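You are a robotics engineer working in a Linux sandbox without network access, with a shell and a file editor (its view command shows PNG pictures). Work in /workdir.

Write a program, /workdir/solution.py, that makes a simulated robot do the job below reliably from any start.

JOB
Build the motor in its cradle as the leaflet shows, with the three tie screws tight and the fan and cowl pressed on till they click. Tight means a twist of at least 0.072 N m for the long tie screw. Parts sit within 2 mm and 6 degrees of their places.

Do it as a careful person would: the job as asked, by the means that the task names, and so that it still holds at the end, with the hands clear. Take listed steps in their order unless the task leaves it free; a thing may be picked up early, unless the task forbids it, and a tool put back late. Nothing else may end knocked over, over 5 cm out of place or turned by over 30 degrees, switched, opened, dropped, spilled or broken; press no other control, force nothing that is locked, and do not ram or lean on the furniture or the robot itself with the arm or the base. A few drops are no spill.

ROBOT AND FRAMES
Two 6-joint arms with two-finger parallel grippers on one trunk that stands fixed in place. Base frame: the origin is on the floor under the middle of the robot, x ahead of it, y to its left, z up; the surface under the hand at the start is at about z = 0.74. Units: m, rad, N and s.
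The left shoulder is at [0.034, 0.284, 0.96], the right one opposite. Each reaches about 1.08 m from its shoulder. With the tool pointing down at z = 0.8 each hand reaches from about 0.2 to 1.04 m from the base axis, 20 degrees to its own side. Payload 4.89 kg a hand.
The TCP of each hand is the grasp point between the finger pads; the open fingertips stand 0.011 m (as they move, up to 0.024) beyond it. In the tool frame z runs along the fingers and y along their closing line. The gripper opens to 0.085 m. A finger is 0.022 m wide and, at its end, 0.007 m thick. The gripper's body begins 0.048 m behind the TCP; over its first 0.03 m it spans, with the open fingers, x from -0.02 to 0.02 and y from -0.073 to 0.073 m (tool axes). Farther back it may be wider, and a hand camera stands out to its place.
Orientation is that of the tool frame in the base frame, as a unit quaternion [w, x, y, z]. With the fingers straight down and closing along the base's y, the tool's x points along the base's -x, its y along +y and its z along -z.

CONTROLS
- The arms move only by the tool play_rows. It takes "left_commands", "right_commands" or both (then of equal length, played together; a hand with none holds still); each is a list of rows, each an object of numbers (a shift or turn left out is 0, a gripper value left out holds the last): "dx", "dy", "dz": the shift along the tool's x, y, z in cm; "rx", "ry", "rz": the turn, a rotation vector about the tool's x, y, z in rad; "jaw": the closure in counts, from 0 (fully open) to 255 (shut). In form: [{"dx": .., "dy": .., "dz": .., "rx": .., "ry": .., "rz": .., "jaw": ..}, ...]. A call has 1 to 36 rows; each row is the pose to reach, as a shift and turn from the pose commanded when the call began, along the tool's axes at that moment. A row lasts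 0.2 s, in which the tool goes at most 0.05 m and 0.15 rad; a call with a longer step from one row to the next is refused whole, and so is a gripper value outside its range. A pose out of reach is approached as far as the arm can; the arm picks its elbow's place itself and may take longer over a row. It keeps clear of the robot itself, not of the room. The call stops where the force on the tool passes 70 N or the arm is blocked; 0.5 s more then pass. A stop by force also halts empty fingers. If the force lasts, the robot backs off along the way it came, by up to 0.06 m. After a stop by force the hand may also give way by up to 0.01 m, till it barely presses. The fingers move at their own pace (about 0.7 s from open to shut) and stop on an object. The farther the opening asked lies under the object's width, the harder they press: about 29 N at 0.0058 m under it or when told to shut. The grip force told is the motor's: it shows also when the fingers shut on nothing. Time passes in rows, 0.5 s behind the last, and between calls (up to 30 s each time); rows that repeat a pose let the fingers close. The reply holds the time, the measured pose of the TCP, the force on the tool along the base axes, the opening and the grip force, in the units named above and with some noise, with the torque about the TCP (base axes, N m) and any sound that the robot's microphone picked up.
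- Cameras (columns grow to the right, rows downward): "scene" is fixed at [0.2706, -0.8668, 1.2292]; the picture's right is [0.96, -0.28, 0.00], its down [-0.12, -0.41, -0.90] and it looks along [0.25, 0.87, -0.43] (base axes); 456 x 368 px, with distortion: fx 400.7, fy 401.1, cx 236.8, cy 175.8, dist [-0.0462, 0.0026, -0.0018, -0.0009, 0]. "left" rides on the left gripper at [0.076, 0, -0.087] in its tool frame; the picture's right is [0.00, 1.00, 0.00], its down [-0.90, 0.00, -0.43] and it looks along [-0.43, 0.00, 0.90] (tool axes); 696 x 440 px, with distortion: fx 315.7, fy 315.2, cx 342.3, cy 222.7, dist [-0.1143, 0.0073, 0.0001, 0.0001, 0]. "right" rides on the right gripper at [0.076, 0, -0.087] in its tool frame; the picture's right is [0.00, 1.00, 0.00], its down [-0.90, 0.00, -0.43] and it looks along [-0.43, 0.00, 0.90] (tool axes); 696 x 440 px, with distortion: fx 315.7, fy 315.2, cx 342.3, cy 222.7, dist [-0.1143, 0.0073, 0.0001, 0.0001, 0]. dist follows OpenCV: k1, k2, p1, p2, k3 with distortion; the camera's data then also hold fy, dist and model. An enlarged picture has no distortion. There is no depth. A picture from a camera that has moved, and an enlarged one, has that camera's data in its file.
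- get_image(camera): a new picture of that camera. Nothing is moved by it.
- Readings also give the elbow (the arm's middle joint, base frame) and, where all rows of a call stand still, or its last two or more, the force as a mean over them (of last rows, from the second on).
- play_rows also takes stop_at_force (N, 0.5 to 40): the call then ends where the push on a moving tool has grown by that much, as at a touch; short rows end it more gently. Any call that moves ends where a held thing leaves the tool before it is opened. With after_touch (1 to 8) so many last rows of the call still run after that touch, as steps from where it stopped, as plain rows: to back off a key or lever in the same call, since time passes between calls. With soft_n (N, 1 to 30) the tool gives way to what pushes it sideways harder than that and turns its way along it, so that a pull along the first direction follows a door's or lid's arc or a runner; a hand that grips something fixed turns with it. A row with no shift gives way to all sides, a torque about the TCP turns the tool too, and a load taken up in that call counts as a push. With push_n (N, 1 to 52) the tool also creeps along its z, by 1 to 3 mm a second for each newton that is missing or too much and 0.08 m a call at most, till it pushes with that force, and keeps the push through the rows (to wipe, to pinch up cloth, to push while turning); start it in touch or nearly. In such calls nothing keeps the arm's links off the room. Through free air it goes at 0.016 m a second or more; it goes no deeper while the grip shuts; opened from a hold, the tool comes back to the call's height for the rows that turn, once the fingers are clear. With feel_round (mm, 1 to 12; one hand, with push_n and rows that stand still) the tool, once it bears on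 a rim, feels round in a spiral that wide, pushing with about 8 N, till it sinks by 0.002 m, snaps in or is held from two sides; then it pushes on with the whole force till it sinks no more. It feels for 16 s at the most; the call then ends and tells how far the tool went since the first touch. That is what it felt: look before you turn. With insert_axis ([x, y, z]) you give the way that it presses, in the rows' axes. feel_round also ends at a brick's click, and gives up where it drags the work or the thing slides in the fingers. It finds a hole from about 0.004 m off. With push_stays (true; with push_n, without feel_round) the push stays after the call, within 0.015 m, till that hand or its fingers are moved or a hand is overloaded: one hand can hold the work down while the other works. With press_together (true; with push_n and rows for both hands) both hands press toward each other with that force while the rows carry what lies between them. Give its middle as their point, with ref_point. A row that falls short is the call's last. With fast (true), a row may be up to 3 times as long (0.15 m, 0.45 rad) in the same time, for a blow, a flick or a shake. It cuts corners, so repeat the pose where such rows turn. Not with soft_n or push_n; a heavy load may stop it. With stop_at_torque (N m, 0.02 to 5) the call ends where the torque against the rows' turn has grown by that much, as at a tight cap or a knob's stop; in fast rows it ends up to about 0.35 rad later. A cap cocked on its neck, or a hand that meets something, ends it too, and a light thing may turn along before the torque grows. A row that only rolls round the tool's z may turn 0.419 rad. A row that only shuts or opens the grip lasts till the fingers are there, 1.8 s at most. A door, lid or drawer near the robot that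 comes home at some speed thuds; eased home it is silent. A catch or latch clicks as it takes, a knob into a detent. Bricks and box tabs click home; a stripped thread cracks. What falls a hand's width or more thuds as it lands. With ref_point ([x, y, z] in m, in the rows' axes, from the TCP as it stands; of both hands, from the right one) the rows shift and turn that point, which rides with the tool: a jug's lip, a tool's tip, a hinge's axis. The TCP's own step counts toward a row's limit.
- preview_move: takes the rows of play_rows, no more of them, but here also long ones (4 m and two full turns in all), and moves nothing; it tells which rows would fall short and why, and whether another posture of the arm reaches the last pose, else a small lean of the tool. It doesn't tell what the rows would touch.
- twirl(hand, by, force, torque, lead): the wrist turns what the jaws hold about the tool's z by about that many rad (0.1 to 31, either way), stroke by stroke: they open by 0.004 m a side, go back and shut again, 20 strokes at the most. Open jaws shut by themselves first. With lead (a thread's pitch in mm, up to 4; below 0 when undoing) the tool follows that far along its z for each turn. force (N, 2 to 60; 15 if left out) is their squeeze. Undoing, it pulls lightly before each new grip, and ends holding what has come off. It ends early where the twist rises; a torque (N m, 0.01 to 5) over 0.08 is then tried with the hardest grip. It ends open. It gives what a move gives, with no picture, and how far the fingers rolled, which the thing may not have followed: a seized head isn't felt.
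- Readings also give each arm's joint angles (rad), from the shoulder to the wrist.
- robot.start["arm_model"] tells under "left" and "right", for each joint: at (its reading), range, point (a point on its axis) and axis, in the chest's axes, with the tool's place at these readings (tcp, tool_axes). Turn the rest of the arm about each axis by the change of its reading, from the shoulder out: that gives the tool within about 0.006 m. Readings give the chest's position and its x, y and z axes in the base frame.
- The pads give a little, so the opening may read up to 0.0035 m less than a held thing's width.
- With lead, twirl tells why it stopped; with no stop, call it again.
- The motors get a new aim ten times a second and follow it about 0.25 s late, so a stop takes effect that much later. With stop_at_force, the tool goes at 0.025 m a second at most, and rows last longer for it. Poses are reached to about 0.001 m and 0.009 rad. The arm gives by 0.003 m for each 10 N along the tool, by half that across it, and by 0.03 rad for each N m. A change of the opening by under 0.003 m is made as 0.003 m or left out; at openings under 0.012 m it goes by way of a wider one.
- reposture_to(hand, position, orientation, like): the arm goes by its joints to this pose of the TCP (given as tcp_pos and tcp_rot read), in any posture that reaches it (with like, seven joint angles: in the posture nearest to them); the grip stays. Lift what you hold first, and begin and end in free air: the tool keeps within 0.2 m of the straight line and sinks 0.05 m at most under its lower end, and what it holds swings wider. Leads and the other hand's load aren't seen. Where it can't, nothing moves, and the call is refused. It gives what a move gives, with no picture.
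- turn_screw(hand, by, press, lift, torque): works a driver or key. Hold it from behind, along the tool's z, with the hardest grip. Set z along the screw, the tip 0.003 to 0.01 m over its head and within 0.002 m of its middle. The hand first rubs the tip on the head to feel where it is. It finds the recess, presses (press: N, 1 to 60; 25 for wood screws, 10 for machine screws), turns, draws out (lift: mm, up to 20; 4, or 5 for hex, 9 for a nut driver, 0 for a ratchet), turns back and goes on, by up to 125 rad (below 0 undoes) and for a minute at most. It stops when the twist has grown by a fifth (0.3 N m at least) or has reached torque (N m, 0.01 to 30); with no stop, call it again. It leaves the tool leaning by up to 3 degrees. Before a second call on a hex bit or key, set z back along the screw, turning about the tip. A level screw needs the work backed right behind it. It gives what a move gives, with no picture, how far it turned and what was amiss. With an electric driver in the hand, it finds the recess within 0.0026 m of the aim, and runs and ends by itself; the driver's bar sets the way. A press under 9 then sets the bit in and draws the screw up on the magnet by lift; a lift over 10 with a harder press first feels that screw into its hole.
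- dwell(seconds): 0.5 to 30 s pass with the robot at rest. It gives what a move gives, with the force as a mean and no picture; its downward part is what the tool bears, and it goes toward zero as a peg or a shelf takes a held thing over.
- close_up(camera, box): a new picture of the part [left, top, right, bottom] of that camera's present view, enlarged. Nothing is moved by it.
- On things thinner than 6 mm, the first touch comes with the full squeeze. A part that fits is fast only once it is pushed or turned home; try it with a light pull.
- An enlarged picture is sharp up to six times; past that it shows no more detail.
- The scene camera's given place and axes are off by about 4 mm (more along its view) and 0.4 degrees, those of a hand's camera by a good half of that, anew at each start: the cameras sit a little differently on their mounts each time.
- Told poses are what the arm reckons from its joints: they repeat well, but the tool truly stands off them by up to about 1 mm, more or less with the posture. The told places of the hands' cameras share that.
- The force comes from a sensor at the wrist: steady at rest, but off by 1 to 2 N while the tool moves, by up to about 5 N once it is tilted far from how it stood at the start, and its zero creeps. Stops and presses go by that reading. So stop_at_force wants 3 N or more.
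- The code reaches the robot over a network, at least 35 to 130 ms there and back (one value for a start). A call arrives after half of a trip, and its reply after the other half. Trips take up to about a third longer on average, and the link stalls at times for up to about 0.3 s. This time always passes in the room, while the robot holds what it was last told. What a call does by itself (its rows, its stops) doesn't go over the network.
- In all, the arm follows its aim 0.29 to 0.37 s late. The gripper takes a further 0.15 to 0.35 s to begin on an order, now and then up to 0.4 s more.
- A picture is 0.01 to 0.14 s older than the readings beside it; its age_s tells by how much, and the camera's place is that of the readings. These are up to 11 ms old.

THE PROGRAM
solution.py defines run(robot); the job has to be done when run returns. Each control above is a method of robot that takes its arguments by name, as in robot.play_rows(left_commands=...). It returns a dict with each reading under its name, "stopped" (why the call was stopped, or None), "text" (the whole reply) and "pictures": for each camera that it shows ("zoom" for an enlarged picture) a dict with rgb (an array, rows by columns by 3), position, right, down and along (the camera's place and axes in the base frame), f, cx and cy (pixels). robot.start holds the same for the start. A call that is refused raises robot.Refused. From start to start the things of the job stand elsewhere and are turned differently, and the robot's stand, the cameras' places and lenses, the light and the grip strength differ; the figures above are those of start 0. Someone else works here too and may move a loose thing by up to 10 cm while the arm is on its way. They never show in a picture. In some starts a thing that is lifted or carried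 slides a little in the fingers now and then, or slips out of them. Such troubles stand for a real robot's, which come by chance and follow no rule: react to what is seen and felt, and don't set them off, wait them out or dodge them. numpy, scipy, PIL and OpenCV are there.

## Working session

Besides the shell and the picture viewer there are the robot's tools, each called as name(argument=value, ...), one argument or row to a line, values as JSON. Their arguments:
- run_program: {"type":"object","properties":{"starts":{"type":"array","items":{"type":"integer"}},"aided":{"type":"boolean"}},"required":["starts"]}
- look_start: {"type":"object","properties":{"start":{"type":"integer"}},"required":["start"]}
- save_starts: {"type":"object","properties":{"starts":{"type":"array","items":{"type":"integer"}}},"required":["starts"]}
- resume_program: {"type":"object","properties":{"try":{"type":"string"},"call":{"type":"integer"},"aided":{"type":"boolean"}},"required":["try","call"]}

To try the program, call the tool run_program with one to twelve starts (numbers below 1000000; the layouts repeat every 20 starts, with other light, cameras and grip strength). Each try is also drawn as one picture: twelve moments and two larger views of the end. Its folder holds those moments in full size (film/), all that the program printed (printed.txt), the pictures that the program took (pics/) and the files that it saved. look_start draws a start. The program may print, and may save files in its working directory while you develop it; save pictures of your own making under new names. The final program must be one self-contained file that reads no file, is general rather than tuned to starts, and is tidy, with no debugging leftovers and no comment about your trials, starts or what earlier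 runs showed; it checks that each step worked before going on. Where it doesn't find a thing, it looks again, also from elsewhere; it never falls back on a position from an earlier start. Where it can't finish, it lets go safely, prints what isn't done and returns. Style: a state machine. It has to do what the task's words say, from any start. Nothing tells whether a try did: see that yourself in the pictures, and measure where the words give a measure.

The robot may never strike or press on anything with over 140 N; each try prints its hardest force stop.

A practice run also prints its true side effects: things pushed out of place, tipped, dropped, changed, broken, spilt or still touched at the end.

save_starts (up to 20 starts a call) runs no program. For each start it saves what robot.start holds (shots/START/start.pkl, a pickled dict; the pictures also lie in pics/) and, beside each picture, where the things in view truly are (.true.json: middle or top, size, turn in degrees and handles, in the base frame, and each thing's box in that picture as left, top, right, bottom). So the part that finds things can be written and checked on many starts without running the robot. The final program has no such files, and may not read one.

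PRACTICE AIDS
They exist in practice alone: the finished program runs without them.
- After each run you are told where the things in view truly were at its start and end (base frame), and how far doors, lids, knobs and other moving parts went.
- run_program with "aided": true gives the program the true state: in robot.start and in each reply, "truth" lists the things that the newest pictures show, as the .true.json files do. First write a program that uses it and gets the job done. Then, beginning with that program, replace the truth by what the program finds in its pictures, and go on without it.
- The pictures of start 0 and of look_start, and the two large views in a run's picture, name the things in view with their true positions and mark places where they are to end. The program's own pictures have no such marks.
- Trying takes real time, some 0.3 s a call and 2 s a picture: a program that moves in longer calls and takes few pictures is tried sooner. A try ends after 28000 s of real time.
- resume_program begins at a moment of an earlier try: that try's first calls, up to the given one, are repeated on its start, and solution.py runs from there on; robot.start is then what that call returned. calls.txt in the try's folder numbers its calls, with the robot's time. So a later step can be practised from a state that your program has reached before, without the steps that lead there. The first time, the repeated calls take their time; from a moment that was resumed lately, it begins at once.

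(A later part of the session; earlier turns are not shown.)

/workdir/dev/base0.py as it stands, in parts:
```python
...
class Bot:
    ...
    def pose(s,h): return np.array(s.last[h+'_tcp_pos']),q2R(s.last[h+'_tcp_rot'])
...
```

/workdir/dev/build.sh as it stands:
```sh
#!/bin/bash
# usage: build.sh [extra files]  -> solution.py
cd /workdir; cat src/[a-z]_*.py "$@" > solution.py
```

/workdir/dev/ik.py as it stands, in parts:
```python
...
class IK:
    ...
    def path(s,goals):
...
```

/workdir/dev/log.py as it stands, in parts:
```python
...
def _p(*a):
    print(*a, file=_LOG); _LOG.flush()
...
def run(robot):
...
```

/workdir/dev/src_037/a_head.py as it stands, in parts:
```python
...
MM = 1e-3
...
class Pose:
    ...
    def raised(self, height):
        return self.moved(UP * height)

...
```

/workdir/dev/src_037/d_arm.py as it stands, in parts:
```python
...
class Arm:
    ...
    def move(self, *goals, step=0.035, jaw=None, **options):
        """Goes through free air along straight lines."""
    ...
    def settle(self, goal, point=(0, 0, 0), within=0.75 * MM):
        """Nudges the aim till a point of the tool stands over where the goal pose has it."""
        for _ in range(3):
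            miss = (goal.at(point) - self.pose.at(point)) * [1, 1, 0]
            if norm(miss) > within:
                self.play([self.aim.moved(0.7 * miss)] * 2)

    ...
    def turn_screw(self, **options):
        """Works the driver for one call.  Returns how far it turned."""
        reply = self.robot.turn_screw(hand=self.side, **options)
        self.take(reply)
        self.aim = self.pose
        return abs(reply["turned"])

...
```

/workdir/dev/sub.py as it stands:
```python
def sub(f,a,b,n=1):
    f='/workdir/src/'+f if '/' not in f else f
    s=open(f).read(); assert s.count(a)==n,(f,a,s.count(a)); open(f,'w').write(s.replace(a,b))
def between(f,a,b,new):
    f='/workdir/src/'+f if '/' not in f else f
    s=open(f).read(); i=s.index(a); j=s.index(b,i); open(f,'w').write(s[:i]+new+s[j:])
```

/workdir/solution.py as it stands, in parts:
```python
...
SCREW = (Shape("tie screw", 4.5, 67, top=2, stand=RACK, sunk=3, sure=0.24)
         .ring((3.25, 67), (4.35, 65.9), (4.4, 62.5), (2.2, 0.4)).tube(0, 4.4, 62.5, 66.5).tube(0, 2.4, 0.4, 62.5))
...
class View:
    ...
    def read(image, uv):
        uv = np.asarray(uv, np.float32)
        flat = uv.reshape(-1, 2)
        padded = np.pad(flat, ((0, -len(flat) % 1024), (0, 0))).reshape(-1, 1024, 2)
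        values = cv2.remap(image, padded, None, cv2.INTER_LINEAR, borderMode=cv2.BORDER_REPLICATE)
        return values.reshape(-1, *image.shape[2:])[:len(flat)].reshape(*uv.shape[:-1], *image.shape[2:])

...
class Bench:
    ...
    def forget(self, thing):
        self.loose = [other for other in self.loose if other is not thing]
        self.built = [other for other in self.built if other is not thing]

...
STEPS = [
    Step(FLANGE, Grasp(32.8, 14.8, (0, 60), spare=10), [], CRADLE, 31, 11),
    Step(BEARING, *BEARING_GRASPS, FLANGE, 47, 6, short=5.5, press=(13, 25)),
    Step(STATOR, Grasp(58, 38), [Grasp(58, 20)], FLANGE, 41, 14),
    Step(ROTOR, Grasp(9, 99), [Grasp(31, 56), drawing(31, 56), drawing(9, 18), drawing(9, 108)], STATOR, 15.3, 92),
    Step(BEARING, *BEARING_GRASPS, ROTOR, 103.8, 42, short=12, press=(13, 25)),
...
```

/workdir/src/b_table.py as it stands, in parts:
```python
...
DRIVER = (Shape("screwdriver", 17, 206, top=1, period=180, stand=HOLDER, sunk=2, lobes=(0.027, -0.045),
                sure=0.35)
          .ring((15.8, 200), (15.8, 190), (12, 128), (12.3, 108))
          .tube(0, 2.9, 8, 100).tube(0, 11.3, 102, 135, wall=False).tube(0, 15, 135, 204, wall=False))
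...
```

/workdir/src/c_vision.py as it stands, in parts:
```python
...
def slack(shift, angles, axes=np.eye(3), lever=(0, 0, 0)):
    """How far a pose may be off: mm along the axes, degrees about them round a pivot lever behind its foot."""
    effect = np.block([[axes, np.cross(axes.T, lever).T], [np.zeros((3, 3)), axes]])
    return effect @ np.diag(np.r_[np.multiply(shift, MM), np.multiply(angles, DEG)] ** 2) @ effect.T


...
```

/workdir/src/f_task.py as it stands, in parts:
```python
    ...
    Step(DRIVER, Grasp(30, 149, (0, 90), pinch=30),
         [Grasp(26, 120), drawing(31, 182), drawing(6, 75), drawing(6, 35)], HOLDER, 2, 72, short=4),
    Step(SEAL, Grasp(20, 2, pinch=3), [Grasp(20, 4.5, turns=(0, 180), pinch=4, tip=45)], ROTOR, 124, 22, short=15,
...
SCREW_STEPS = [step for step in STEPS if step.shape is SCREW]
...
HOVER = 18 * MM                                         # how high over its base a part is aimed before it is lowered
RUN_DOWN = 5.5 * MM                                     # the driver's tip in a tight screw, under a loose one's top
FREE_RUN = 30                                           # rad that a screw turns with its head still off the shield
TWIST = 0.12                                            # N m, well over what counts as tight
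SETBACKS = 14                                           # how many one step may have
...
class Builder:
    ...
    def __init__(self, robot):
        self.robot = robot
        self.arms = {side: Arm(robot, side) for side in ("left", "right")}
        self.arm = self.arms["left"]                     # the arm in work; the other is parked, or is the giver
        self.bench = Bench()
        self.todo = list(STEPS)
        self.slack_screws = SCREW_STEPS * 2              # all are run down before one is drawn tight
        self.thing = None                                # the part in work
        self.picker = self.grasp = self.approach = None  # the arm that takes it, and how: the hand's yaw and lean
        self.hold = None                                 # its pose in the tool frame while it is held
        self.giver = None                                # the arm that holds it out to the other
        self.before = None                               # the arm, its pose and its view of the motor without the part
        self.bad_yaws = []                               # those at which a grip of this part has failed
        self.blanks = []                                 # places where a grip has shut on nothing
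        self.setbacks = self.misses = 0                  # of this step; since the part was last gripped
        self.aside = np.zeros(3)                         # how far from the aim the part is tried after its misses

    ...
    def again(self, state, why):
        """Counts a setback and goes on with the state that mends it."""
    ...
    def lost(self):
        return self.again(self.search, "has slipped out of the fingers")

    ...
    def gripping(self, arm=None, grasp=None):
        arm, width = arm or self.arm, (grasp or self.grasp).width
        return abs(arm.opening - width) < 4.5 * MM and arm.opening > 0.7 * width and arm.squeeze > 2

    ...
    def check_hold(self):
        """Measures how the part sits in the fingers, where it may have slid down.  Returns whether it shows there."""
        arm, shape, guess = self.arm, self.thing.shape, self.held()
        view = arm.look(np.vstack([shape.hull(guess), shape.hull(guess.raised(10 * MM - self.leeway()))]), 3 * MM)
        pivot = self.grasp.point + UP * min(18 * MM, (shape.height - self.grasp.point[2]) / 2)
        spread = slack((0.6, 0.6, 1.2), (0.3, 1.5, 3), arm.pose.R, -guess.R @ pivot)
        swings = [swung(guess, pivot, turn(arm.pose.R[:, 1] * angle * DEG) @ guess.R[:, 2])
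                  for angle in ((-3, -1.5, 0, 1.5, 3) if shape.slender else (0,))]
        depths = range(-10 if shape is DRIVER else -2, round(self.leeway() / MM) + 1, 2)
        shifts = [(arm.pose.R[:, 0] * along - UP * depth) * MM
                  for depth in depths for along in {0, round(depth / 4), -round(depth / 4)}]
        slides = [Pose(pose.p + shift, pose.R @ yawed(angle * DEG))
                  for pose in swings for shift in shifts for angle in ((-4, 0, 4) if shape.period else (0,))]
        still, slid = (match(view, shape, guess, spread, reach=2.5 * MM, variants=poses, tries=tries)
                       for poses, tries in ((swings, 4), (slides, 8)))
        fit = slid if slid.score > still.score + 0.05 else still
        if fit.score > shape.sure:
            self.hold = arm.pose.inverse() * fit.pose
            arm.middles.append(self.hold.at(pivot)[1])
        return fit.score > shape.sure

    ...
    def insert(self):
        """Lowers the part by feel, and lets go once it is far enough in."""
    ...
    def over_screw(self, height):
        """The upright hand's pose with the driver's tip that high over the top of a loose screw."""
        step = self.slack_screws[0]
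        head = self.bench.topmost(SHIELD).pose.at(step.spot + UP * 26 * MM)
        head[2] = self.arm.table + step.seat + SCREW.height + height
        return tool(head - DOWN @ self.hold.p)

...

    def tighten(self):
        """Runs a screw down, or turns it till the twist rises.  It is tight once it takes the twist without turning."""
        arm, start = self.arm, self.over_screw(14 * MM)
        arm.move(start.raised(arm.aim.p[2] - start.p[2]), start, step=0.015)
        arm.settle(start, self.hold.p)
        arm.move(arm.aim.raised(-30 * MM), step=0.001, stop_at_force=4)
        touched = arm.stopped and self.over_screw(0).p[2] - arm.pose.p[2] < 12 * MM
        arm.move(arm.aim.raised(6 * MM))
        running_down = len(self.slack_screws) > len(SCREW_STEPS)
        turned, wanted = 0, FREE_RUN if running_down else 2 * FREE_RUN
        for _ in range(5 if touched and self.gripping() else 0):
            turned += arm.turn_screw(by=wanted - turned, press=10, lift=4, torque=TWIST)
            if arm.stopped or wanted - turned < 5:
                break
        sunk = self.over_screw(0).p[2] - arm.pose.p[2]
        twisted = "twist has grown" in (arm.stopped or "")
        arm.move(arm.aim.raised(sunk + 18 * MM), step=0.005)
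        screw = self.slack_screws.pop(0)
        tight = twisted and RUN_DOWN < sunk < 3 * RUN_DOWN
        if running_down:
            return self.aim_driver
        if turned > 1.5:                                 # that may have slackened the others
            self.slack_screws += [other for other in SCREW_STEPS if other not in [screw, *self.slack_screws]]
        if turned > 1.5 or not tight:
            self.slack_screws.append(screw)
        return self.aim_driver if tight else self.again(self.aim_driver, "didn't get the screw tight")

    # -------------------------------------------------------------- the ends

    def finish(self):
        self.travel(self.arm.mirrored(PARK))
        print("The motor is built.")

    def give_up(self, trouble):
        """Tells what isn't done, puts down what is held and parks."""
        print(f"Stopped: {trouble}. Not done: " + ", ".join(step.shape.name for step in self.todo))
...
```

```bash
cd /workdir; for s in 33 34 35 36 37 38 39 40; do echo "-- $s"; python3 dev/sl.py 038_start$s "choose flange" "choose screwdriver" | sed -e 's/\[sight [0-9]*\]//; s/\[grip [0-9]*\]//; s/\[carry [0-9]*\]//;s/\[insert [0-9]*\]//; s/\[check [0-9]*\]//; s/\[press [0-9]*\]//; s/\[locate [0-9]*\]//; s/ m[0-9][0-9][0-9] / /g; s/#[0-9]* ([^)]*) w[0-9.]* STOP\( T:[a-z]* ([^)]*) y[-0-9]* t[0-9]*\)\?//g; s/choose //; s/  */ /g' | cut -c1-260; done | head -100
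```

```text
-- 33

[flange 40] cradle .84 flange .70 flange .69 flange .65 flange .65 flange .69
[bearing 62] flange .76 bearing .62 bearing .71 bearing .73 bearing .73 bearing .70
[stator 90] flange .73 stator .63 stator .60 stator .62 stator .62 stator .65
[rotor 111] stator .57 rotor .55 rotor .57 rotor .52 rotor .52 rotor .61
[bearing 134] rotor .52 bearing .83 bearing .66 [set_down 147] 
[bearing 157] rotor .52 bearing .59 bearing .69 bearing .77 bearing .77 bearing .64
[end shield 184] rotor .52 shield .71 d(1.9 -1.4 -0.6) shield .71 shield .69 shield .69 shield .71
[tie screw 207] shield .70 screw .35 d(2.2 -1.0 0.0) screw .30 
[tie screw 232] shield .70 screw .36 d(2.9 -1.2 0.0) screw .33 
[tie screw 259] shield .71 screw .34 d(2.6 -1.4 0.0) screw .34 !! the tie screw doesn't go in; trying again [carry 279] shield .67 [insert 281] 
-- 34

[flange 41] cradle .83 flange .74 d(1.5 0.2 -0.3) flange .72 flange .70 flange .70 flange .74
[bearing 62] flange .79 bearing .91 bearing .73 [set_down 75] 
[bearing 81] flange .79 bearing .75 bearing .79 bearing .78 bearing .78 bearing .77
[stator 108] flange .76 stator .65 stator .62 stator .63 stator .63 stator .63
[rotor 129] stator .59 rotor .61 rotor .64 rotor .60 rotor .60 rotor .63
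[bearing 153] rotor .54 bearing .72 bearing .81 bearing .79 bearing .79 bearing .74
[end shield 180] rotor .49 shield .74 shield .70 shield .65 shield .65 shield .68
[tie screw 204] shield .69 screw .38 d(1.3 0.3 0.0) screw .34 
[tie screw 231] shield .68 screw .35 d(1.4 -0.1 0.0) screw .34 
[tie screw 255] shield .68 screw .42 d(1.4 0.1 0.0) screw .43 
-- 35

[flange 38] cradle .80 flange .74 flange .70 flange .67 flange .67 flange .72
[bearing 59] flange .76 bearing .91 bearing .75 [set_down 72] 
[bearing 81] flange .77 bearing .73 bearing .82 bearing .78 bearing .78 bearing .76
[stator 108] flange .74 stator .67 d(0.2 1.2 0.1) stator .64 stator .62 stator .62 stator .67
[rotor 132] stator .64 rotor .57 rotor .61 rotor .62 rotor .62 rotor .61
[bearing 157] rotor .53 bearing .79 bearing .79 bearing .81 bearing .81 bearing .73
[end shield 187] rotor .54 shield .76 shield .76 shield .74 shield .74 shield .75
[tie screw 210] shield .73 screw .46 d(1.2 0.2 0.0) screw .40 
[tie screw 235] shield .72 screw .41 screw .37 
[tie screw 262] shield .72 screw .38 d(1.2 0.4 0.1) screw .39 
-- 36

[flange 40] cradle .87 flange .80 flange .73 flange .69 flange .69 flange .74
[bearing 61] flange .80 bearing .91 bearing .70 [set_down 74] 
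[bearing 82] flange .80 bearing .76 bearing .79 bearing .76 bearing .76 bearing .77
[stator 109] flange .78 stator .62 stator .64 stator .63 stator .63 stator .63
[rotor 130] stator .58 rotor .58 rotor .61 rotor .64 rotor .64 rotor .61
[bearing 153] rotor .52 bearing .78 bearing .79 bearing .77 bearing .77 bearing .75
[end shield 184] rotor .51 shield .75 d(-0.2 -2.0 -0.2) shield .73 shield .68 shield .68 shield .72
[tie screw 208] shield .74 screw .34 d(-0.1 -2.0 0.0) screw .31 
[tie screw 233] shield .73 screw .34 d(0.1 -2.5 -0.0) screw .33 
[tie screw 257] shield .74 screw .39 d(0.3 -2.9 0.0) screw .37 
-- 37

[flange 38] cradle .83 flange .75 flange .73 flange .68 flange .68 flange .73
[bearing 59] flange .78 bearing .87 bearing .73 [set_down 72] 
[bearing 79] flange .77 bearing .78 d(-1.4 -0.5 -0.0) bearing .81 bearing .78 bearing .78 bearing .83
[stator 105] flange .75 stator .67 stator .67 stator .65 stator .65 stator .70 d(-1.2 0.1 -0.1)
[rotor 126] stator .63 rotor .58 rotor .59 rotor .68 rotor .67 rotor .67
[bearing 152] rotor .55 bearing .78 bearing .80 bearing .80 bearing .80 bearing .77
[end shield 179] rotor .48 shield .72 d(1.4 0.8 -0.3) shield .69 shield .60 shield .60 shield .66
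[tie screw 202] shield .71 screw .36 screw .32 
[tie screw 227] shield .70 screw .37 d(1.5 0.8 0.0) screw .34 
[tie screw 251] shield .71 screw .36 d(1.2 0.2 -0.0) screw .33 
-- 38

[flange 39] cradle .83 flange .76 flange .73 flange .69 flange .69 d(0.1 1.3 0.2) flange .75
[bearing 60] flange .77 bearing .77 bearing .09 d(-0.9 1.2 -0.0) !! the bearing isn't where it was; trying again [search 68]
[bearing 72] flange .77 bearing .72 bearing .79 bearing .77 bearing .77 bearing .74
[stator 97] flange .74 stator .65 stator .63 stator .62 stator .62 stator .67
[rotor 119] stator .63 rotor .60 rotor .62 rotor .60 rotor .58 rotor .62
[bearing 143] rotor .56 bearing .82 bearing .81 bearing .78 bearing .78 bearing .75
[end shield 170] rotor .50 shield .77 d(1.6 -0.2 -0.4) shield .78 shield .73 shield .73 shield .74
[tie screw 194] shield .72 screw .42 d(1.8 -0.8 0.0) screw .43 
[tie screw 219] shield .73 screw .41 d(1.4 -0.6 0.0) screw .39 
[tie screw 246] shield .74 screw .37 d(1.8 -0.7 0.0) screw .36 
-- 39

[flange 38] cradle .81 flange .72 flange .69 flange .64 flange .64 flange .68
[bearing 59] flange .74 bearing .68 bearing .75 bearing .73 bearing .73 bearing .74
[stator 85] flange .73 stator .63 stator .61 stator .60 stator .60 stator .62
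[rotor 106] stator .59 rotor .55 rotor .57 rotor .56 rotor .55 rotor .60
[bearing 130] rotor .51 bearing .69 bearing .71 bearing .75 bearing .75 bearing .71
[end shield 158] rotor .60 shield .78 shield .78 shield .75 shield .75 shield .72
[tie screw 183] shield .73 screw .41 screw .40 
[tie screw 211] shield .73 screw .39 screw .35 
[tie screw 235] shield .72 screw .35 screw .36 
-- 40

[flange 38] cradle .81 flange .71 flange .70 flange .65 flange .65 flange .71
[bearing 59] flange .76 bearing .58 bearing .70 bearing .75 bearing .75 bearing .72
[stator 86] flange .74 stator .65 stator .62 stator .60 stator .60 stator .61
[rotor 108] stator .61 rotor .58 d(0.8 1.3 0.2) rotor .59 rotor .56 rotor .57 d(0.4 -0.3 1.9) rotor .57
[bearing 131] rotor .52 bearing .64 d(1.0 1.8 -0.1) bearing .75 bearing .75 bearing .75 bearing .66
[end shield 158] rotor .55 shield .73 d(1.3 0.4 -0.4) shield .74 shield .69 shield .69 shield .72
[tie screw 182] shield .72 screw .41 screw .36 
[tie screw 209] shield .71 screw .46 d(0.8 1.3 0.1) screw .43 
[tie screw 236] shield .72 screw .36 d(1.3 0.9 0.0) screw .33 
```

```bash
cd /workdir; export OMP_NUM_THREADS=1; cp -r src dev/src_038; python3 - <<'EOF'
import sys; sys.path.insert(0,'dev')
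from sub import *
sub('f_task.py','''        self.slack_screws = SCREW_STEPS * 2              # all are run down before one is drawn tight
''','''        self.screws_due = SCREW_STEPS * 3                # all are run down, then drawn tight, then tried
''')
sub('f_task.py','''RUN_DOWN = 5.5 * MM                                     # the driver's tip in a tight screw, under a loose one's top
''','')
between('f_task.py','    def tighten(self):','    # -------------------------------------------------------------- the ends','''    def tighten(self):
        """Feels for the next screw and turns it.  It is tight once it takes the twist without turning."""
        arm, start = self.arm, self.over_screw(14 * MM)
        arm.move(start.raised(arm.aim.p[2] - start.p[2]), start, step=0.015)
        arm.settle(start, self.hold.p)
        if arm.move(arm.aim.raised(-28 * MM), step=0.001, stop_at_force=4) or not self.gripping():
            arm.move(start, step=0.005)
            return self.again(self.carry, "doesn't meet the screw") if self.gripping() else self.lost()
        arm.move(arm.aim.raised(6 * MM))
        turned, wanted = 0, FREE_RUN if len(self.screws_due) > 2 * len(SCREW_STEPS) else 2 * FREE_RUN
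        for _ in range(5):
            turned += arm.turn_screw(by=wanted - turned, press=10, lift=4, torque=TWIST)
            if arm.stopped or wanted - turned < 5:
                break
        tight = "twist has grown" in (arm.stopped or "") and turned < SETTLING
        arm.move(arm.aim.raised(24 * MM), step=0.005)
        screw = self.screws_due.pop(0)
        if tight or len(self.screws_due) >= len(SCREW_STEPS):
            return self.aim_driver
        doubtful = SCREW_STEPS if turned > SETTLING else [screw]      # turning one may slacken the others
        self.screws_due += [other for other in doubtful if other not in self.screws_due]
        return self.again(self.aim_driver, "didn't find the screw tight")

''')
sub('f_task.py','''TWIST = 0.12 ''','''SETTLING = 1.5                                          # rad that the driver may turn on a screw that is tight
TWIST = 0.12 ''')
sub('f_task.py','HOLDER, 2, 72, short=4)','HOLDER, 2, 72, short=20)')
sub('f_task.py','''        spread = slack((0.6, 0.6, 1.2), (0.3, 1.5, 3), arm.pose.R, -guess.R @ pivot)
''','''        spread = slack((0.6, 0.6, 0.2 if shape is DRIVER else 1.2), (0.3, 1.5, 3), arm.pose.R, -guess.R @ pivot)
''')
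EOF
sed -i 's/slack_screws/screws_due/g' src/f_task.py dev/inject.py dev/mock.py dev/log.py; grep -n "screws_due" src/f_task.py dev/inject.py dev/mock.py | cut -c1-150; cat dev/inject.py
```

```text
src/f_task.py:96:        self.screws_due = SCREW_STEPS * 3                # all are run down, then drawn tight, then tried
src/f_task.py:742:        if step.shape is not DRIVER or not self.screws_due:
src/f_task.py:751:        step = self.screws_due[0]
src/f_task.py:759:        if not self.screws_due:
src/f_task.py:781:        turned, wanted = 0, FREE_RUN if len(self.screws_due) > 2 * len(SCREW_STEPS) else 2 * FREE_RUN
src/f_task.py:788:        screw = self.screws_due.pop(0)
src/f_task.py:789:        if tight or len(self.screws_due) >= len(SCREW_STEPS):
src/f_task.py:792:        self.screws_due += [other for other in doubtful if other not in self.screws_due]
dev/mock.py:74:            if b.step.shape is DRIVER: b.bench.loose.append(b.thing); b.screws_due=[]
dev/mock.py:82:    def tighten(): b.screws_due=[]; return b.aim_driver
RESUME = None
def STOP(b, name): return _S['t'] > LIMIT.get(START, LIMIT[None]) and not b.hold and not b.giver or (name == 'tighten' and START in NO_TIGHTEN)
def SETUP(b):
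    """practice only: opens the fingers at a planned share of a carry or an insertion"""
    _p('START', START)
    plan = dict(PLAN.get(START, {}))
    if START in PLAN and 9 not in plan: b.todo = [s for s in b.todo if s.shape is not DRIVER]
    play0 = Arm.play
    def play(arm, poses, jaw=None, **k):
        i = STEPS.index(b.step) if b.todo else -1
        if i in plan and b.hold and len(poses) > 3 and (_S['state'] in ('carry', 'aim_driver') if plan[i][0] == 'c' else _S['state'] == 'insert' and 'stop_at_force' in k):
            share = plan.pop(i)[1]; n = max(1, int(round(share * (len(poses) - 1))) + 1); _p('!! INJECT', b.step.shape.name, share)
            if 'stop_at_force' in k:
                play0(arm, poses[:n], jaw, **k); play0(arm, [arm.aim], jaw_count(min(b.grasp.width + 0.012, 0.085)))
            else:
                rows = arm.commands(poses[:n][:36])
                for r in rows[arm.side + '_commands'][-2:]: r['jaw'] = round(jaw_count(min(b.grasp.width + 0.016, 0.085)))
                arm.take(b.robot.play_rows(**rows)); arm.aim = arm.pose
            arm.rest(1.0); arm.stopped = 'the held thing left the tool'
            return False
        return play0(arm, poses, jaw, **k)
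    Arm.play = play
```

```bash
cd /workdir; export OMP_NUM_THREADS=1; cat dev/cfg_036.py; cat >> dev/inject.py <<'EOF'
    give_up0 = b.give_up
    def give_up(trouble):
        give_up0(trouble)
        if START in PLAN and b.todo and STEPS.index(b.step) >= 6 and not b.hold and len(b.todo) > 1:
            gone = b.todo.pop(0); _p('!! SKIP', gone.shape.name)
            if gone.shape is SCREW: b.todo = [s for s in b.todo if s.shape is not DRIVER]
            b.bench.forget(b.thing); b.setbacks, b.bad_yaws, b.blanks = 0, [], []
            b.survey = b.choose; b.run()
    b.give_up = give_up
EOF
cat > dev/cfg.py <<'EOF'
PLAN = {1: {6: ('c', .3), 7: ('c', .5), 8: ('c', .7)},
        3: {6: ('c', .4), 7: ('c', .85), 11: ('c', .75), 12: ('c', .75)},
        6: {6: ('c', .6), 8: ('c', .25), 10: ('c', .8), 11: ('c', .6)},
        7: {3: ('c', .4), 7: ('c', .35), 9: ('c', .4)},
        8: {1: ('c', .75), 4: ('c', .8), 8: ('c', .55), 12: ('c', .65)},
        9: {5: ('c', .7), 6: ('c', .75), 9: ('c', .7)},
        11: {2: ('c', .75), 3: ('c', .7), 7: ('c', .65), 11: ('c', .85)},
        12: {0: ('c', .75), 6: ('c', .45), 8: ('c', .8), 10: ('c', .7)}}
LIMIT = {None: 2400}
NO_TIGHTEN = []
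EOF
dev/build.sh; python3 -c "import ast;ast.parse(open('solution.py').read())"; awk 'length>120{print FILENAME": "FNR": "length}' src/*.py; dev/build.sh dev/key_table.py dev/log.py dev/inject.py dev/cfg.py
```

```text
PLAN = {1001: {3: ('c', .5), 6: ('c', .6), 10: ('c', .6)},
        1002: {2: ('c', .85), 4: ('c', .95), 7: ('c', .8)},
        1003: {0: ('c', .7), 3: ('c', .95), 10: ('c', .95)},
        1004: {1: ('c', .98), 5: ('c', .5), 7: ('c', .97)},
        1005: {2: ('c', .4), 3: ('i', .1), 11: ('c', .9)},
        1006: {6: ('c', .3), 8: ('c', .85), 12: ('c', .9)},
        1007: {9: ('c', .5)},
        4: {0: ('i', .2), 2: ('i', .2), 4: ('i', .1), 5: ('i', .2), 6: ('i', .1), 11: ('i', .1)},
        5: {1: ('c', .8), 3: ('c', .75), 11: ('c', .5), 12: ('c', .5)},
        0: {}, 2: {}, 14: {}}
LIMIT = {None: 1000}
NO_TIGHTEN = [1007]
```

run_program(
  starts=[1,3,6,7,8,9,11,12],
  aided=true,
)

```text
start 1: the program ran to its end; ended at 1376 s after 725 calls; force stops 1, the hardest at 70 N; side effects: none; picture: runs/039_start1/film.png
truly, at the start (base frame, m): round motor flange middle [0.348, 0.099, 0.752], turned -71.0 degrees; small sealed bearing middle [0.305, 0.277, 0.744], turned -58.0 degrees; small sealed bearing middle [0.29, 0.336, 0.744], turned -80.0 degrees; finned motor stator middle [0.529, 0.172, 0.773], turned -95.0 degrees; motor rotor middle [0.495, 0.315, 0.81], turned -90.0 degrees; motor end shield middle [0.393, -0.08, 0.759], turned -129.0 degrees; rubber shaft seal middle [0.365, -0.192, 0.744], turned -101.0 degrees; long tie screw middle [0.525, -0.127, 0.776], turned -90.0 degrees; long tie screw middle [0.525, -0.165, 0.776], turned -90.0 degrees; long tie screw middle [0.525, -0.203, 0.776], turned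 -90.0 degrees; cooling fan middle [0.378, -0.248, 0.746], turned -97.0 degrees; fan cowl middle [0.313, -0.338, 0.76], turned -63.0 degrees; cross screwdriver middle [0.518, -0.295, 0.845], turned 102.0 degrees; leaflet middle [0.754, 0.113, 0.873], turned -72.0 degrees; ear defenders middle [0.805, 0.475, 0.781], turned -75.0 degrees; masking tape middle [0.805, -0.335, 0.752], turned -84.0 degrees
truly, at the end (base frame, m): round motor flange middle [0.455, 0.025, 0.783], turned -90.0 degrees; finned motor stator middle [0.455, 0.025, 0.814], turned -94.0 degrees; motor rotor middle [0.455, 0.025, 0.82], turned -88.0 degrees; motor end shield middle [0.461, 0.025, 0.846], turned -90.0 degrees; long tie screw middle [0.493, 0.025, 0.828], turned -18.0 degrees; long tie screw middle [0.479, -0.049, 0.747], turned 138.0 degrees; long tie screw middle [0.436, 0.058, 0.828], turned 73.0 degrees; cooling fan middle [0.455, 0.025, 0.88], turned -90.0 degrees; fan cowl middle [0.455, 0.025, 0.873], turned -44.0 degrees; cross screwdriver middle [0.518, -0.295, 0.845], turned 102.0 degrees
the tie screw has slipped out of the fingers; trying again
the tie screw didn't come between the fingers; trying again
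the tie screw has slipped out of the fingers; trying again
the tie screw doesn't go in; trying again
the tie screw has slipped out of the fingers; trying again
the tie screw didn't come between the fingers; trying again
the tie screw didn't come between the fingers; trying again
the tie screw didn't come between the fingers; trying again
the tie screw didn't come between the fingers; trying again
the tie screw isn't to be found; trying again
Stopped: the tie screw isn't to be found. Not done: tie screw, seal, fan, cowl
The motor is built.
calls 725 t 1376.3 todo []

start 3: the program ran to its end; ended at 506 s after 268 calls; force stops 0; side effects: none; picture: runs/039_start3/film.png
truly, at the start (base frame, m): round motor flange middle [0.318, 0.199, 0.752], turned -106.0 degrees; small sealed bearing middle [0.321, 0.335, 0.744], turned -126.0 degrees; small sealed bearing middle [0.293, 0.397, 0.744], turned -94.0 degrees; finned motor stator middle [0.539, 0.16, 0.773], turned -58.0 degrees; motor rotor middle [0.495, 0.315, 0.81], turned -90.0 degrees; motor end shield middle [0.401, -0.088, 0.759], turned -127.0 degrees; rubber shaft seal middle [0.328, -0.246, 0.744], turned -121.0 degrees; long tie screw middle [0.525, -0.127, 0.776], turned -90.0 degrees; long tie screw middle [0.525, -0.165, 0.776], turned -90.0 degrees; long tie screw middle [0.525, -0.203, 0.776], turned -90.0 degrees; cooling fan middle [0.423, -0.246, 0.746], turned -109.0 degrees; fan cowl middle [0.364, -0.363, 0.76], turned -83.0 degrees; cross screwdriver middle [0.518, -0.295, 0.845], turned 101.0 degrees; leaflet middle [0.767, 0.086, 0.873], turned -97.0 degrees; masking tape middle [0.805, -0.335, 0.752], turned -84.0 degrees; marker pen middle [0.805, -0.505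, 0.749], turned -25.0 degrees
truly, at the end (base frame, m): round motor flange middle [0.455, 0.025, 0.783], turned -90.0 degrees; small sealed bearing middle [0.455, 0.025, 0.791], turned -127.0 degrees; small sealed bearing middle [0.455, 0.025, 0.848], turned -97.0 degrees; finned motor stator middle [0.455, 0.025, 0.814], turned -58.0 degrees; motor rotor middle [0.455, 0.025, 0.82], turned -90.0 degrees; motor end shield middle [0.372, -0.124, 0.758], turned 123.0 degrees; rubber shaft seal middle [0.328, -0.246, 0.744], turned -121.0 degrees; long tie screw middle [0.525, -0.127, 0.776], turned -90.0 degrees; long tie screw middle [0.525, -0.165, 0.776], turned -90.0 degrees; long tie screw middle [0.525, -0.203, 0.776], turned -90.0 degrees; cooling fan middle [0.423, -0.246, 0.746], turned -109.0 degrees; fan cowl middle [0.364, -0.363, 0.76], turned -83.0 degrees; cross screwdriver middle [0.518, -0.295, 0.845], turned 101.0 degrees
the end shield has slipped out of the fingers; trying again
the end shield didn't come between the fingers; trying again
Stopped: the end shield lies where no hand can take it. Not done: end shield, tie screw, tie screw, tie screw, seal, fan, cowl
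calls 268 t 506.4 todo ['end shield', 'tie screw', 'tie screw', 'tie screw', 'seal', 'fan', 'cowl']

start 6: the program ran to its end; ended at 681 s after 493 calls; force stops 0; side effects: mo screw is still touched; picture: runs/039_start6/film.png
truly, at the start (base frame, m): round motor flange middle [0.321, 0.121, 0.752], turned -125.0 degrees; small sealed bearing middle [0.285, 0.296, 0.744], turned -68.0 degrees; small sealed bearing middle [0.398, 0.396, 0.744], turned -105.0 degrees; finned motor stator middle [0.583, 0.18, 0.773], turned -109.0 degrees; motor rotor middle [0.495, 0.315, 0.81], turned -90.0 degrees; motor end shield middle [0.35, -0.067, 0.759], turned -129.0 degrees; rubber shaft seal middle [0.404, -0.285, 0.744], turned -106.0 degrees; long tie screw middle [0.525, -0.127, 0.776], turned -90.0 degrees; long tie screw middle [0.525, -0.165, 0.776], turned -90.0 degrees; long tie screw middle [0.525, -0.203, 0.776], turned -90.0 degrees; cooling fan middle [0.377, -0.201, 0.746], turned -57.0 degrees; fan cowl middle [0.359, -0.353, 0.76], turned -84.0 degrees; cross screwdriver middle [0.518, -0.295, 0.845], turned 101.0 degrees; leaflet middle [0.737, 0.075, 0.873], turned -91.0 degrees; masking tape middle [0.805, -0.335, 0.752], turned -84.0 degrees; ear defenders middle [0.805, 0.475, 0.781], turned -75.0 degrees
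truly, at the end (base frame, m): round motor flange middle [0.455, 0.025, 0.783], turned -90.0 degrees; small sealed bearing middle [0.455, 0.025, 0.848], turned -67.0 degrees; small sealed bearing middle [0.455, 0.025, 0.791], turned -105.0 degrees; finned motor stator middle [0.455, 0.025, 0.814], turned -109.0 degrees; motor rotor middle [0.455, 0.025, 0.82], turned -90.0 degrees; motor end shield middle [0.461, 0.024, 0.846], turned -90.0 degrees; rubber shaft seal middle [0.404, -0.285, 0.744], turned -106.0 degrees; long tie screw middle [0.525, -0.127, 0.776], turned -90.0 degrees; long tie screw middle [0.525, -0.165, 0.776], turned -90.0 degrees; long tie screw middle [0.52, -0.019, 0.753], turned -23.0 degrees; cooling fan middle [0.377, -0.201, 0.746], turned -57.0 degrees; fan cowl middle [0.359, -0.353, 0.76], turned -84.0 degrees; leaflet middle [0.737, 0.075, 0.873], turned -91.0 degrees; cross screwdriver middle [0.518, -0.295, 0.845], turned 101.0 degrees; masking tape middle [0.805, -0.335, 0.752], turned -84.0 degrees
the tie screw has slipped out of the fingers; trying again
the tie screw didn't come between the fingers; trying again
the tie screw didn't come between the fingers; trying again
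the tie screw didn't come between the fingers; trying again
Stopped: there is no place to put the tie screw down. Not done: tie screw, tie screw, tie screw, seal, fan, cowl
The hand stays where it is: there is no place to put the tie screw down.
calls 493 t 670.7 todo ['tie screw', 'tie screw', 'tie screw', 'seal', 'fan', 'cowl']

start 7: the program ran to its end; ended at 1652 s after 887 calls; force stops 0; side effects: none; picture: runs/039_start7/film.png
truly, at the start (base frame, m): round motor flange middle [0.376, 0.173, 0.752], turned -86.0 degrees; small sealed bearing middle [0.387, 0.333, 0.744], turned -95.0 degrees; small sealed bearing middle [0.351, 0.386, 0.744], turned -81.0 degrees; finned motor stator middle [0.589, 0.198, 0.773], turned -58.0 degrees; motor rotor middle [0.495, 0.315, 0.81], turned -90.0 degrees; motor end shield middle [0.447, -0.11, 0.759], turned -99.0 degrees; rubber shaft seal middle [0.297, -0.247, 0.744], turned -90.0 degrees; long tie screw middle [0.525, -0.127, 0.776], turned -90.0 degrees; long tie screw middle [0.525, -0.165, 0.776], turned -90.0 degrees; long tie screw middle [0.525, -0.203, 0.776], turned -90.0 degrees; cooling fan middle [0.362, -0.118, 0.746], turned -94.0 degrees; fan cowl middle [0.355, -0.347, 0.76], turned -105.0 degrees; cross screwdriver middle [0.518, -0.295, 0.845], turned 101.0 degrees; leaflet middle [0.776, -0.046, 0.873], turned -91.0 degrees; masking tape middle [0.805, -0.335, 0.752], turned -84.0 degrees; ear defenders middle [0.805, 0.475, 0.781], turned -75.0 degrees
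truly, at the end (base frame, m): round motor flange middle [0.455, 0.025, 0.783], turned -90.0 degrees; small sealed bearing middle [0.455, 0.025, 0.848], turned -95.0 degrees; small sealed bearing middle [0.455, 0.025, 0.791], turned -82.0 degrees; finned motor stator middle [0.455, 0.025, 0.814], turned -59.0 degrees; motor rotor middle [0.455, 0.025, 0.82], turned -12.0 degrees; motor end shield middle [0.462, 0.025, 0.846], turned -90.0 degrees; long tie screw middle [0.493, 0.025, 0.828], turned -137.0 degrees; long tie screw middle [0.436, -0.008, 0.828], turned -96.0 degrees; long tie screw middle [0.436, 0.058, 0.828], turned -77.0 degrees; cooling fan middle [0.455, 0.025, 0.88], turned -90.0 degrees; fan cowl middle [0.456, 0.025, 0.873], turned -90.0 degrees
the rotor has slipped out of the fingers; trying again
the tie screw has slipped out of the fingers; trying again
the tie screw is in the fingers' way; trying again
the tie screw had to be laid down; trying again
the screwdriver has slipped out of the fingers; trying again
the screwdriver is in the fingers' way; trying again
the screwdriver is in the fingers' way; trying again
the screwdriver is in the fingers' way; trying again
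the screwdriver is in the fingers' way; trying again
the screwdriver is in the fingers' way; trying again
the screwdriver is in the fingers' way; trying again
the screwdriver is in the fingers' way; trying again
the screwdriver is in the fingers' way; trying again
the screwdriver is in the fingers' way; trying again
the screwdriver is in the fingers' way; trying again
the screwdriver is in the fingers' way; trying again
the screwdriver is in the fingers' way; trying again
the screwdriver is in the fingers' way; trying again
Stopped: the screwdriver is in the fingers' way. Not done: screwdriver, seal, fan, cowl
the seal has slipped out of the fingers; trying again
The motor is built.
calls 887 t 1651.9 todo []

start 8: the program ran to its end; ended at 509 s after 331 calls; force stops 0; side effects: none; picture: runs/039_start8/film.png
truly, at the start (base frame, m): round motor flange middle [0.324, 0.208, 0.752], turned -86.0 degrees; small sealed bearing middle [0.43, 0.317, 0.744], turned -107.0 degrees; small sealed bearing middle [0.36, 0.428, 0.744], turned -106.0 degrees; finned motor stator middle [0.623, 0.064, 0.773], turned -82.0 degrees; motor rotor middle [0.495, 0.315, 0.81], turned -90.0 degrees; motor end shield middle [0.334, -0.052, 0.759], turned -126.0 degrees; rubber shaft seal middle [0.391, -0.269, 0.744], turned -99.0 degrees; long tie screw middle [0.525, -0.127, 0.776], turned -90.0 degrees; long tie screw middle [0.525, -0.165, 0.776], turned -90.0 degrees; long tie screw middle [0.525, -0.203, 0.776], turned -90.0 degrees; cooling fan middle [0.344, -0.149, 0.746], turned -100.0 degrees; fan cowl middle [0.284, -0.322, 0.76], turned -88.0 degrees; cross screwdriver middle [0.518, -0.295, 0.845], turned 101.0 degrees; masking tape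 middle [0.805, -0.335, 0.752], turned -84.0 degrees; leaflet middle [0.797, -0.005, 0.873], turned -89.0 degrees; marker pen middle [0.805, -0.505, 0.749], turned -25.0 degrees
truly, at the end (base frame, m): round motor flange middle [0.455, 0.025, 0.783], turned -90.0 degrees; small sealed bearing middle [0.455, 0.025, 0.791], turned -136.0 degrees; small sealed bearing middle [0.698, -0.081, 0.753], turned -87.0 degrees; finned motor stator middle [0.455, 0.025, 0.814], turned -82.0 degrees; motor rotor middle [0.455, 0.025, 0.82], turned -90.0 degrees; motor end shield middle [0.334, -0.052, 0.759], turned -126.0 degrees; rubber shaft seal middle [0.391, -0.269, 0.744], turned -99.0 degrees; long tie screw middle [0.525, -0.127, 0.776], turned -90.0 degrees; long tie screw middle [0.525, -0.165, 0.776], turned -90.0 degrees; long tie screw middle [0.525, -0.203, 0.776], turned -90.0 degrees; cooling fan middle [0.344, -0.149, 0.746], turned -100.0 degrees; fan cowl middle [0.284, -0.322, 0.76], turned -88.0 degrees; cross screwdriver middle [0.518, -0.295, 0.845], turned 101.0 degrees
the bearing has slipped out of the fingers; trying again
the bearing isn't where it was; trying again
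the bearing has slipped out of the fingers; trying again
the bearing isn't to be found; trying again
the bearing isn't to be found; trying again
Stopped: the bearing isn't to be found. Not done: bearing, end shield, tie screw, tie screw, tie screw, seal, fan, cowl
calls 331 t 508.6 todo ['bearing', 'end shield', 'tie screw', 'tie screw', 'tie screw', 'seal', 'fan', 'cowl']

start 9: the program ran to its end; ended at 528 s after 272 calls; force stops 0; side effects: none; picture: runs/039_start9/film.png
truly, at the start (base frame, m): round motor flange middle [0.312, 0.21, 0.752], turned -97.0 degrees; small sealed bearing middle [0.309, 0.353, 0.744], turned -97.0 degrees; small sealed bearing middle [0.408, 0.382, 0.744], turned -52.0 degrees; finned motor stator middle [0.596, 0.107, 0.773], turned -56.0 degrees; motor rotor middle [0.495, 0.315, 0.81], turned -90.0 degrees; motor end shield middle [0.431, -0.156, 0.759], turned -98.0 degrees; rubber shaft seal middle [0.284, -0.134, 0.744], turned -91.0 degrees; long tie screw middle [0.525, -0.127, 0.776], turned -90.0 degrees; long tie screw middle [0.525, -0.165, 0.776], turned -90.0 degrees; long tie screw middle [0.525, -0.203, 0.776], turned -90.0 degrees; cooling fan middle [0.4, -0.263, 0.746], turned -123.0 degrees; fan cowl middle [0.418, -0.385, 0.76], turned -119.0 degrees; cross screwdriver middle [0.518, -0.295, 0.845], turned 101.0 degrees; masking tape middle [0.805, -0.335, 0.752], turned -84.0 degrees; leaflet middle [0.814, -0.006, 0.873], turned -92.0 degrees; ear defenders middle [0.805, 0.475, 0.781], turned -75.0 degrees
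truly, at the end (base frame, m): round motor flange middle [0.455, 0.025, 0.783], turned -90.0 degrees; small sealed bearing middle [0.455, 0.025, 0.791], turned -98.0 degrees; small sealed bearing middle [0.455, 0.025, 0.848], turned -49.0 degrees; finned motor stator middle [0.455, 0.025, 0.814], turned -56.0 degrees; motor rotor middle [0.455, 0.025, 0.82], turned -90.0 degrees; motor end shield middle [0.465, -0.112, 0.758], turned -170.0 degrees; rubber shaft seal middle [0.284, -0.134, 0.744], turned -91.0 degrees; long tie screw middle [0.525, -0.127, 0.776], turned -90.0 degrees; long tie screw middle [0.525, -0.165, 0.776], turned -90.0 degrees; long tie screw middle [0.525, -0.203, 0.776], turned -90.0 degrees; cooling fan middle [0.4, -0.263, 0.746], turned -123.0 degrees; fan cowl middle [0.418, -0.385, 0.76], turned -119.0 degrees; cross screwdriver middle [0.518, -0.295, 0.845], turned 101.0 degrees
the flange has slipped out of the fingers; trying again
the bearing has slipped out of the fingers; trying again
the end shield has slipped out of the fingers; trying again
Stopped: the end shield lies where no hand can take it. Not done: end shield, tie screw, tie screw, tie screw, screwdriver, seal, fan, cowl
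calls 272 t 528.4 todo ['end shield', 'tie screw', 'tie screw', 'tie screw', 'screwdriver', 'seal', 'fan', 'cowl']

start 11: the program ran to its end; ended at 500 s after 261 calls; force stops 0; side effects: mo rotor on the floor; picture: runs/039_start11/film.png
truly, at the start (base frame, m): round motor flange middle [0.354, 0.11, 0.752], turned -106.0 degrees; small sealed bearing middle [0.366, 0.242, 0.744], turned -52.0 degrees; small sealed bearing middle [0.434, 0.347, 0.744], turned -105.0 degrees; finned motor stator middle [0.549, 0.199, 0.773], turned -90.0 degrees; motor rotor middle [0.495, 0.315, 0.81], turned -90.0 degrees; motor end shield middle [0.356, -0.141, 0.759], turned -70.0 degrees; rubber shaft seal middle [0.292, -0.242, 0.744], turned -85.0 degrees; long tie screw middle [0.525, -0.127, 0.776], turned -90.0 degrees; long tie screw middle [0.525, -0.165, 0.776], turned -90.0 degrees; long tie screw middle [0.525, -0.203, 0.776], turned -90.0 degrees; cooling fan middle [0.41, -0.255, 0.746], turned -77.0 degrees; fan cowl middle [0.439, -0.356, 0.76], turned -61.0 degrees; cross screwdriver middle [0.518, -0.295, 0.845], turned 101.0 degrees; leaflet middle [0.76, 0.049, 0.873], turned -107.0 degrees; masking tape middle [0.805, -0.335, 0.752], turned -84.0 degrees; ear defenders middle [0.805, 0.475, 0.781], turned -75.0 degrees
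truly, at the end (base frame, m): round motor flange middle [0.455, 0.025, 0.783], turned -90.0 degrees; small sealed bearing middle [0.455, 0.025, 0.791], turned -53.0 degrees; small sealed bearing middle [0.434, 0.347, 0.744], turned -105.0 degrees; finned motor stator middle [0.455, 0.024, 0.814], turned 38.0 degrees; motor rotor middle [0.223, 0.313, 0.016], turned -44.0 degrees; motor end shield middle [0.356, -0.141, 0.759], turned -70.0 degrees; rubber shaft seal middle [0.292, -0.242, 0.744], turned -85.0 degrees; long tie screw middle [0.525, -0.127, 0.776], turned -90.0 degrees; long tie screw middle [0.525, -0.165, 0.776], turned -90.0 degrees; long tie screw middle [0.525, -0.203, 0.776], turned -90.0 degrees; cooling fan middle [0.41, -0.255, 0.746], turned -77.0 degrees; fan cowl middle [0.439, -0.356, 0.76], turned -61.0 degrees; cross screwdriver middle [0.518, -0.295, 0.845], turned 101.0 degrees
the stator has slipped out of the fingers; trying again
the rotor has slipped out of the fingers; trying again
the rotor isn't to be found; trying again
the rotor isn't to be found; trying again
Stopped: the rotor isn't to be found. Not done: rotor, bearing, end shield, tie screw, tie screw, tie screw, seal, fan, cowl
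calls 261 t 500.0 todo ['rotor', 'bearing', 'end shield', 'tie screw', 'tie screw', 'tie screw', 'seal', 'fan', 'cowl']

start 12: the program ran to its end; ended at 871 s after 459 calls; force stops 0; side effects: none; picture: runs/039_start12/film.png
truly, at the start (base frame, m): round motor flange middle [0.37, 0.204, 0.752], turned -102.0 degrees; small sealed bearing middle [0.435, 0.345, 0.744], turned -76.0 degrees; small sealed bearing middle [0.38, 0.325, 0.744], turned -70.0 degrees; finned motor stator middle [0.508, 0.148, 0.773], turned -68.0 degrees; motor rotor middle [0.495, 0.315, 0.81], turned -90.0 degrees; motor end shield middle [0.452, -0.107, 0.759], turned -101.0 degrees; rubber shaft seal middle [0.414, -0.247, 0.744], turned -68.0 degrees; long tie screw middle [0.525, -0.127, 0.776], turned -90.0 degrees; long tie screw middle [0.525, -0.165, 0.776], turned -90.0 degrees; long tie screw middle [0.525, -0.203, 0.776], turned -90.0 degrees; cooling fan middle [0.342, -0.189, 0.746], turned -91.0 degrees; fan cowl middle [0.337, -0.326, 0.76], turned -62.0 degrees; cross screwdriver middle [0.518, -0.295, 0.845], turned 101.0 degrees; masking tape middle [0.805, -0.335, 0.752], turned -84.0 degrees; marker pen middle [0.805, -0.505, 0.749], turned -25.0 degrees; leaflet middle [0.784, 0.0, 0.873], turned -87.0 degrees
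truly, at the end (base frame, m): round motor flange middle [0.455, 0.025, 0.783], turned -90.0 degrees; small sealed bearing middle [0.455, 0.025, 0.848], turned -75.0 degrees; small sealed bearing middle [0.455, 0.025, 0.791], turned -68.0 degrees; finned motor stator middle [0.455, 0.025, 0.814], turned -68.0 degrees; motor rotor middle [0.455, 0.025, 0.82], turned -90.0 degrees; motor end shield middle [0.462, 0.025, 0.846], turned -90.0 degrees; rubber shaft seal middle [0.482, -0.299, 0.75], turned -5.0 degrees; long tie screw middle [0.493, 0.025, 0.828], turned 164.0 degrees; long tie screw middle [0.388, -0.025, 0.743], turned -144.0 degrees; long tie screw middle [0.436, 0.058, 0.828], turned -135.0 degrees; cooling fan middle [0.455, 0.025, 0.88], turned -90.0 degrees; fan cowl middle [0.455, 0.025, 0.873], turned -45.0 degrees; cross screwdriver middle [0.518, -0.295, 0.845], turned 101.0 degrees
the flange has slipped out of the fingers; trying again
the flange doesn't go in; trying again
the tie screw has slipped out of the fingers; trying again
the tie screw has slipped out of the fingers; trying again
the tie screw didn't come between the fingers; trying again
Stopped: the tie screw lies where no hand can take it. Not done: tie screw, seal, fan, cowl
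the seal has slipped out of the fingers; trying again
Stopped: the seal lies where no hand can take it. Not done: seal, fan, cowl
The motor is built.
calls 459 t 870.7 todo []
```

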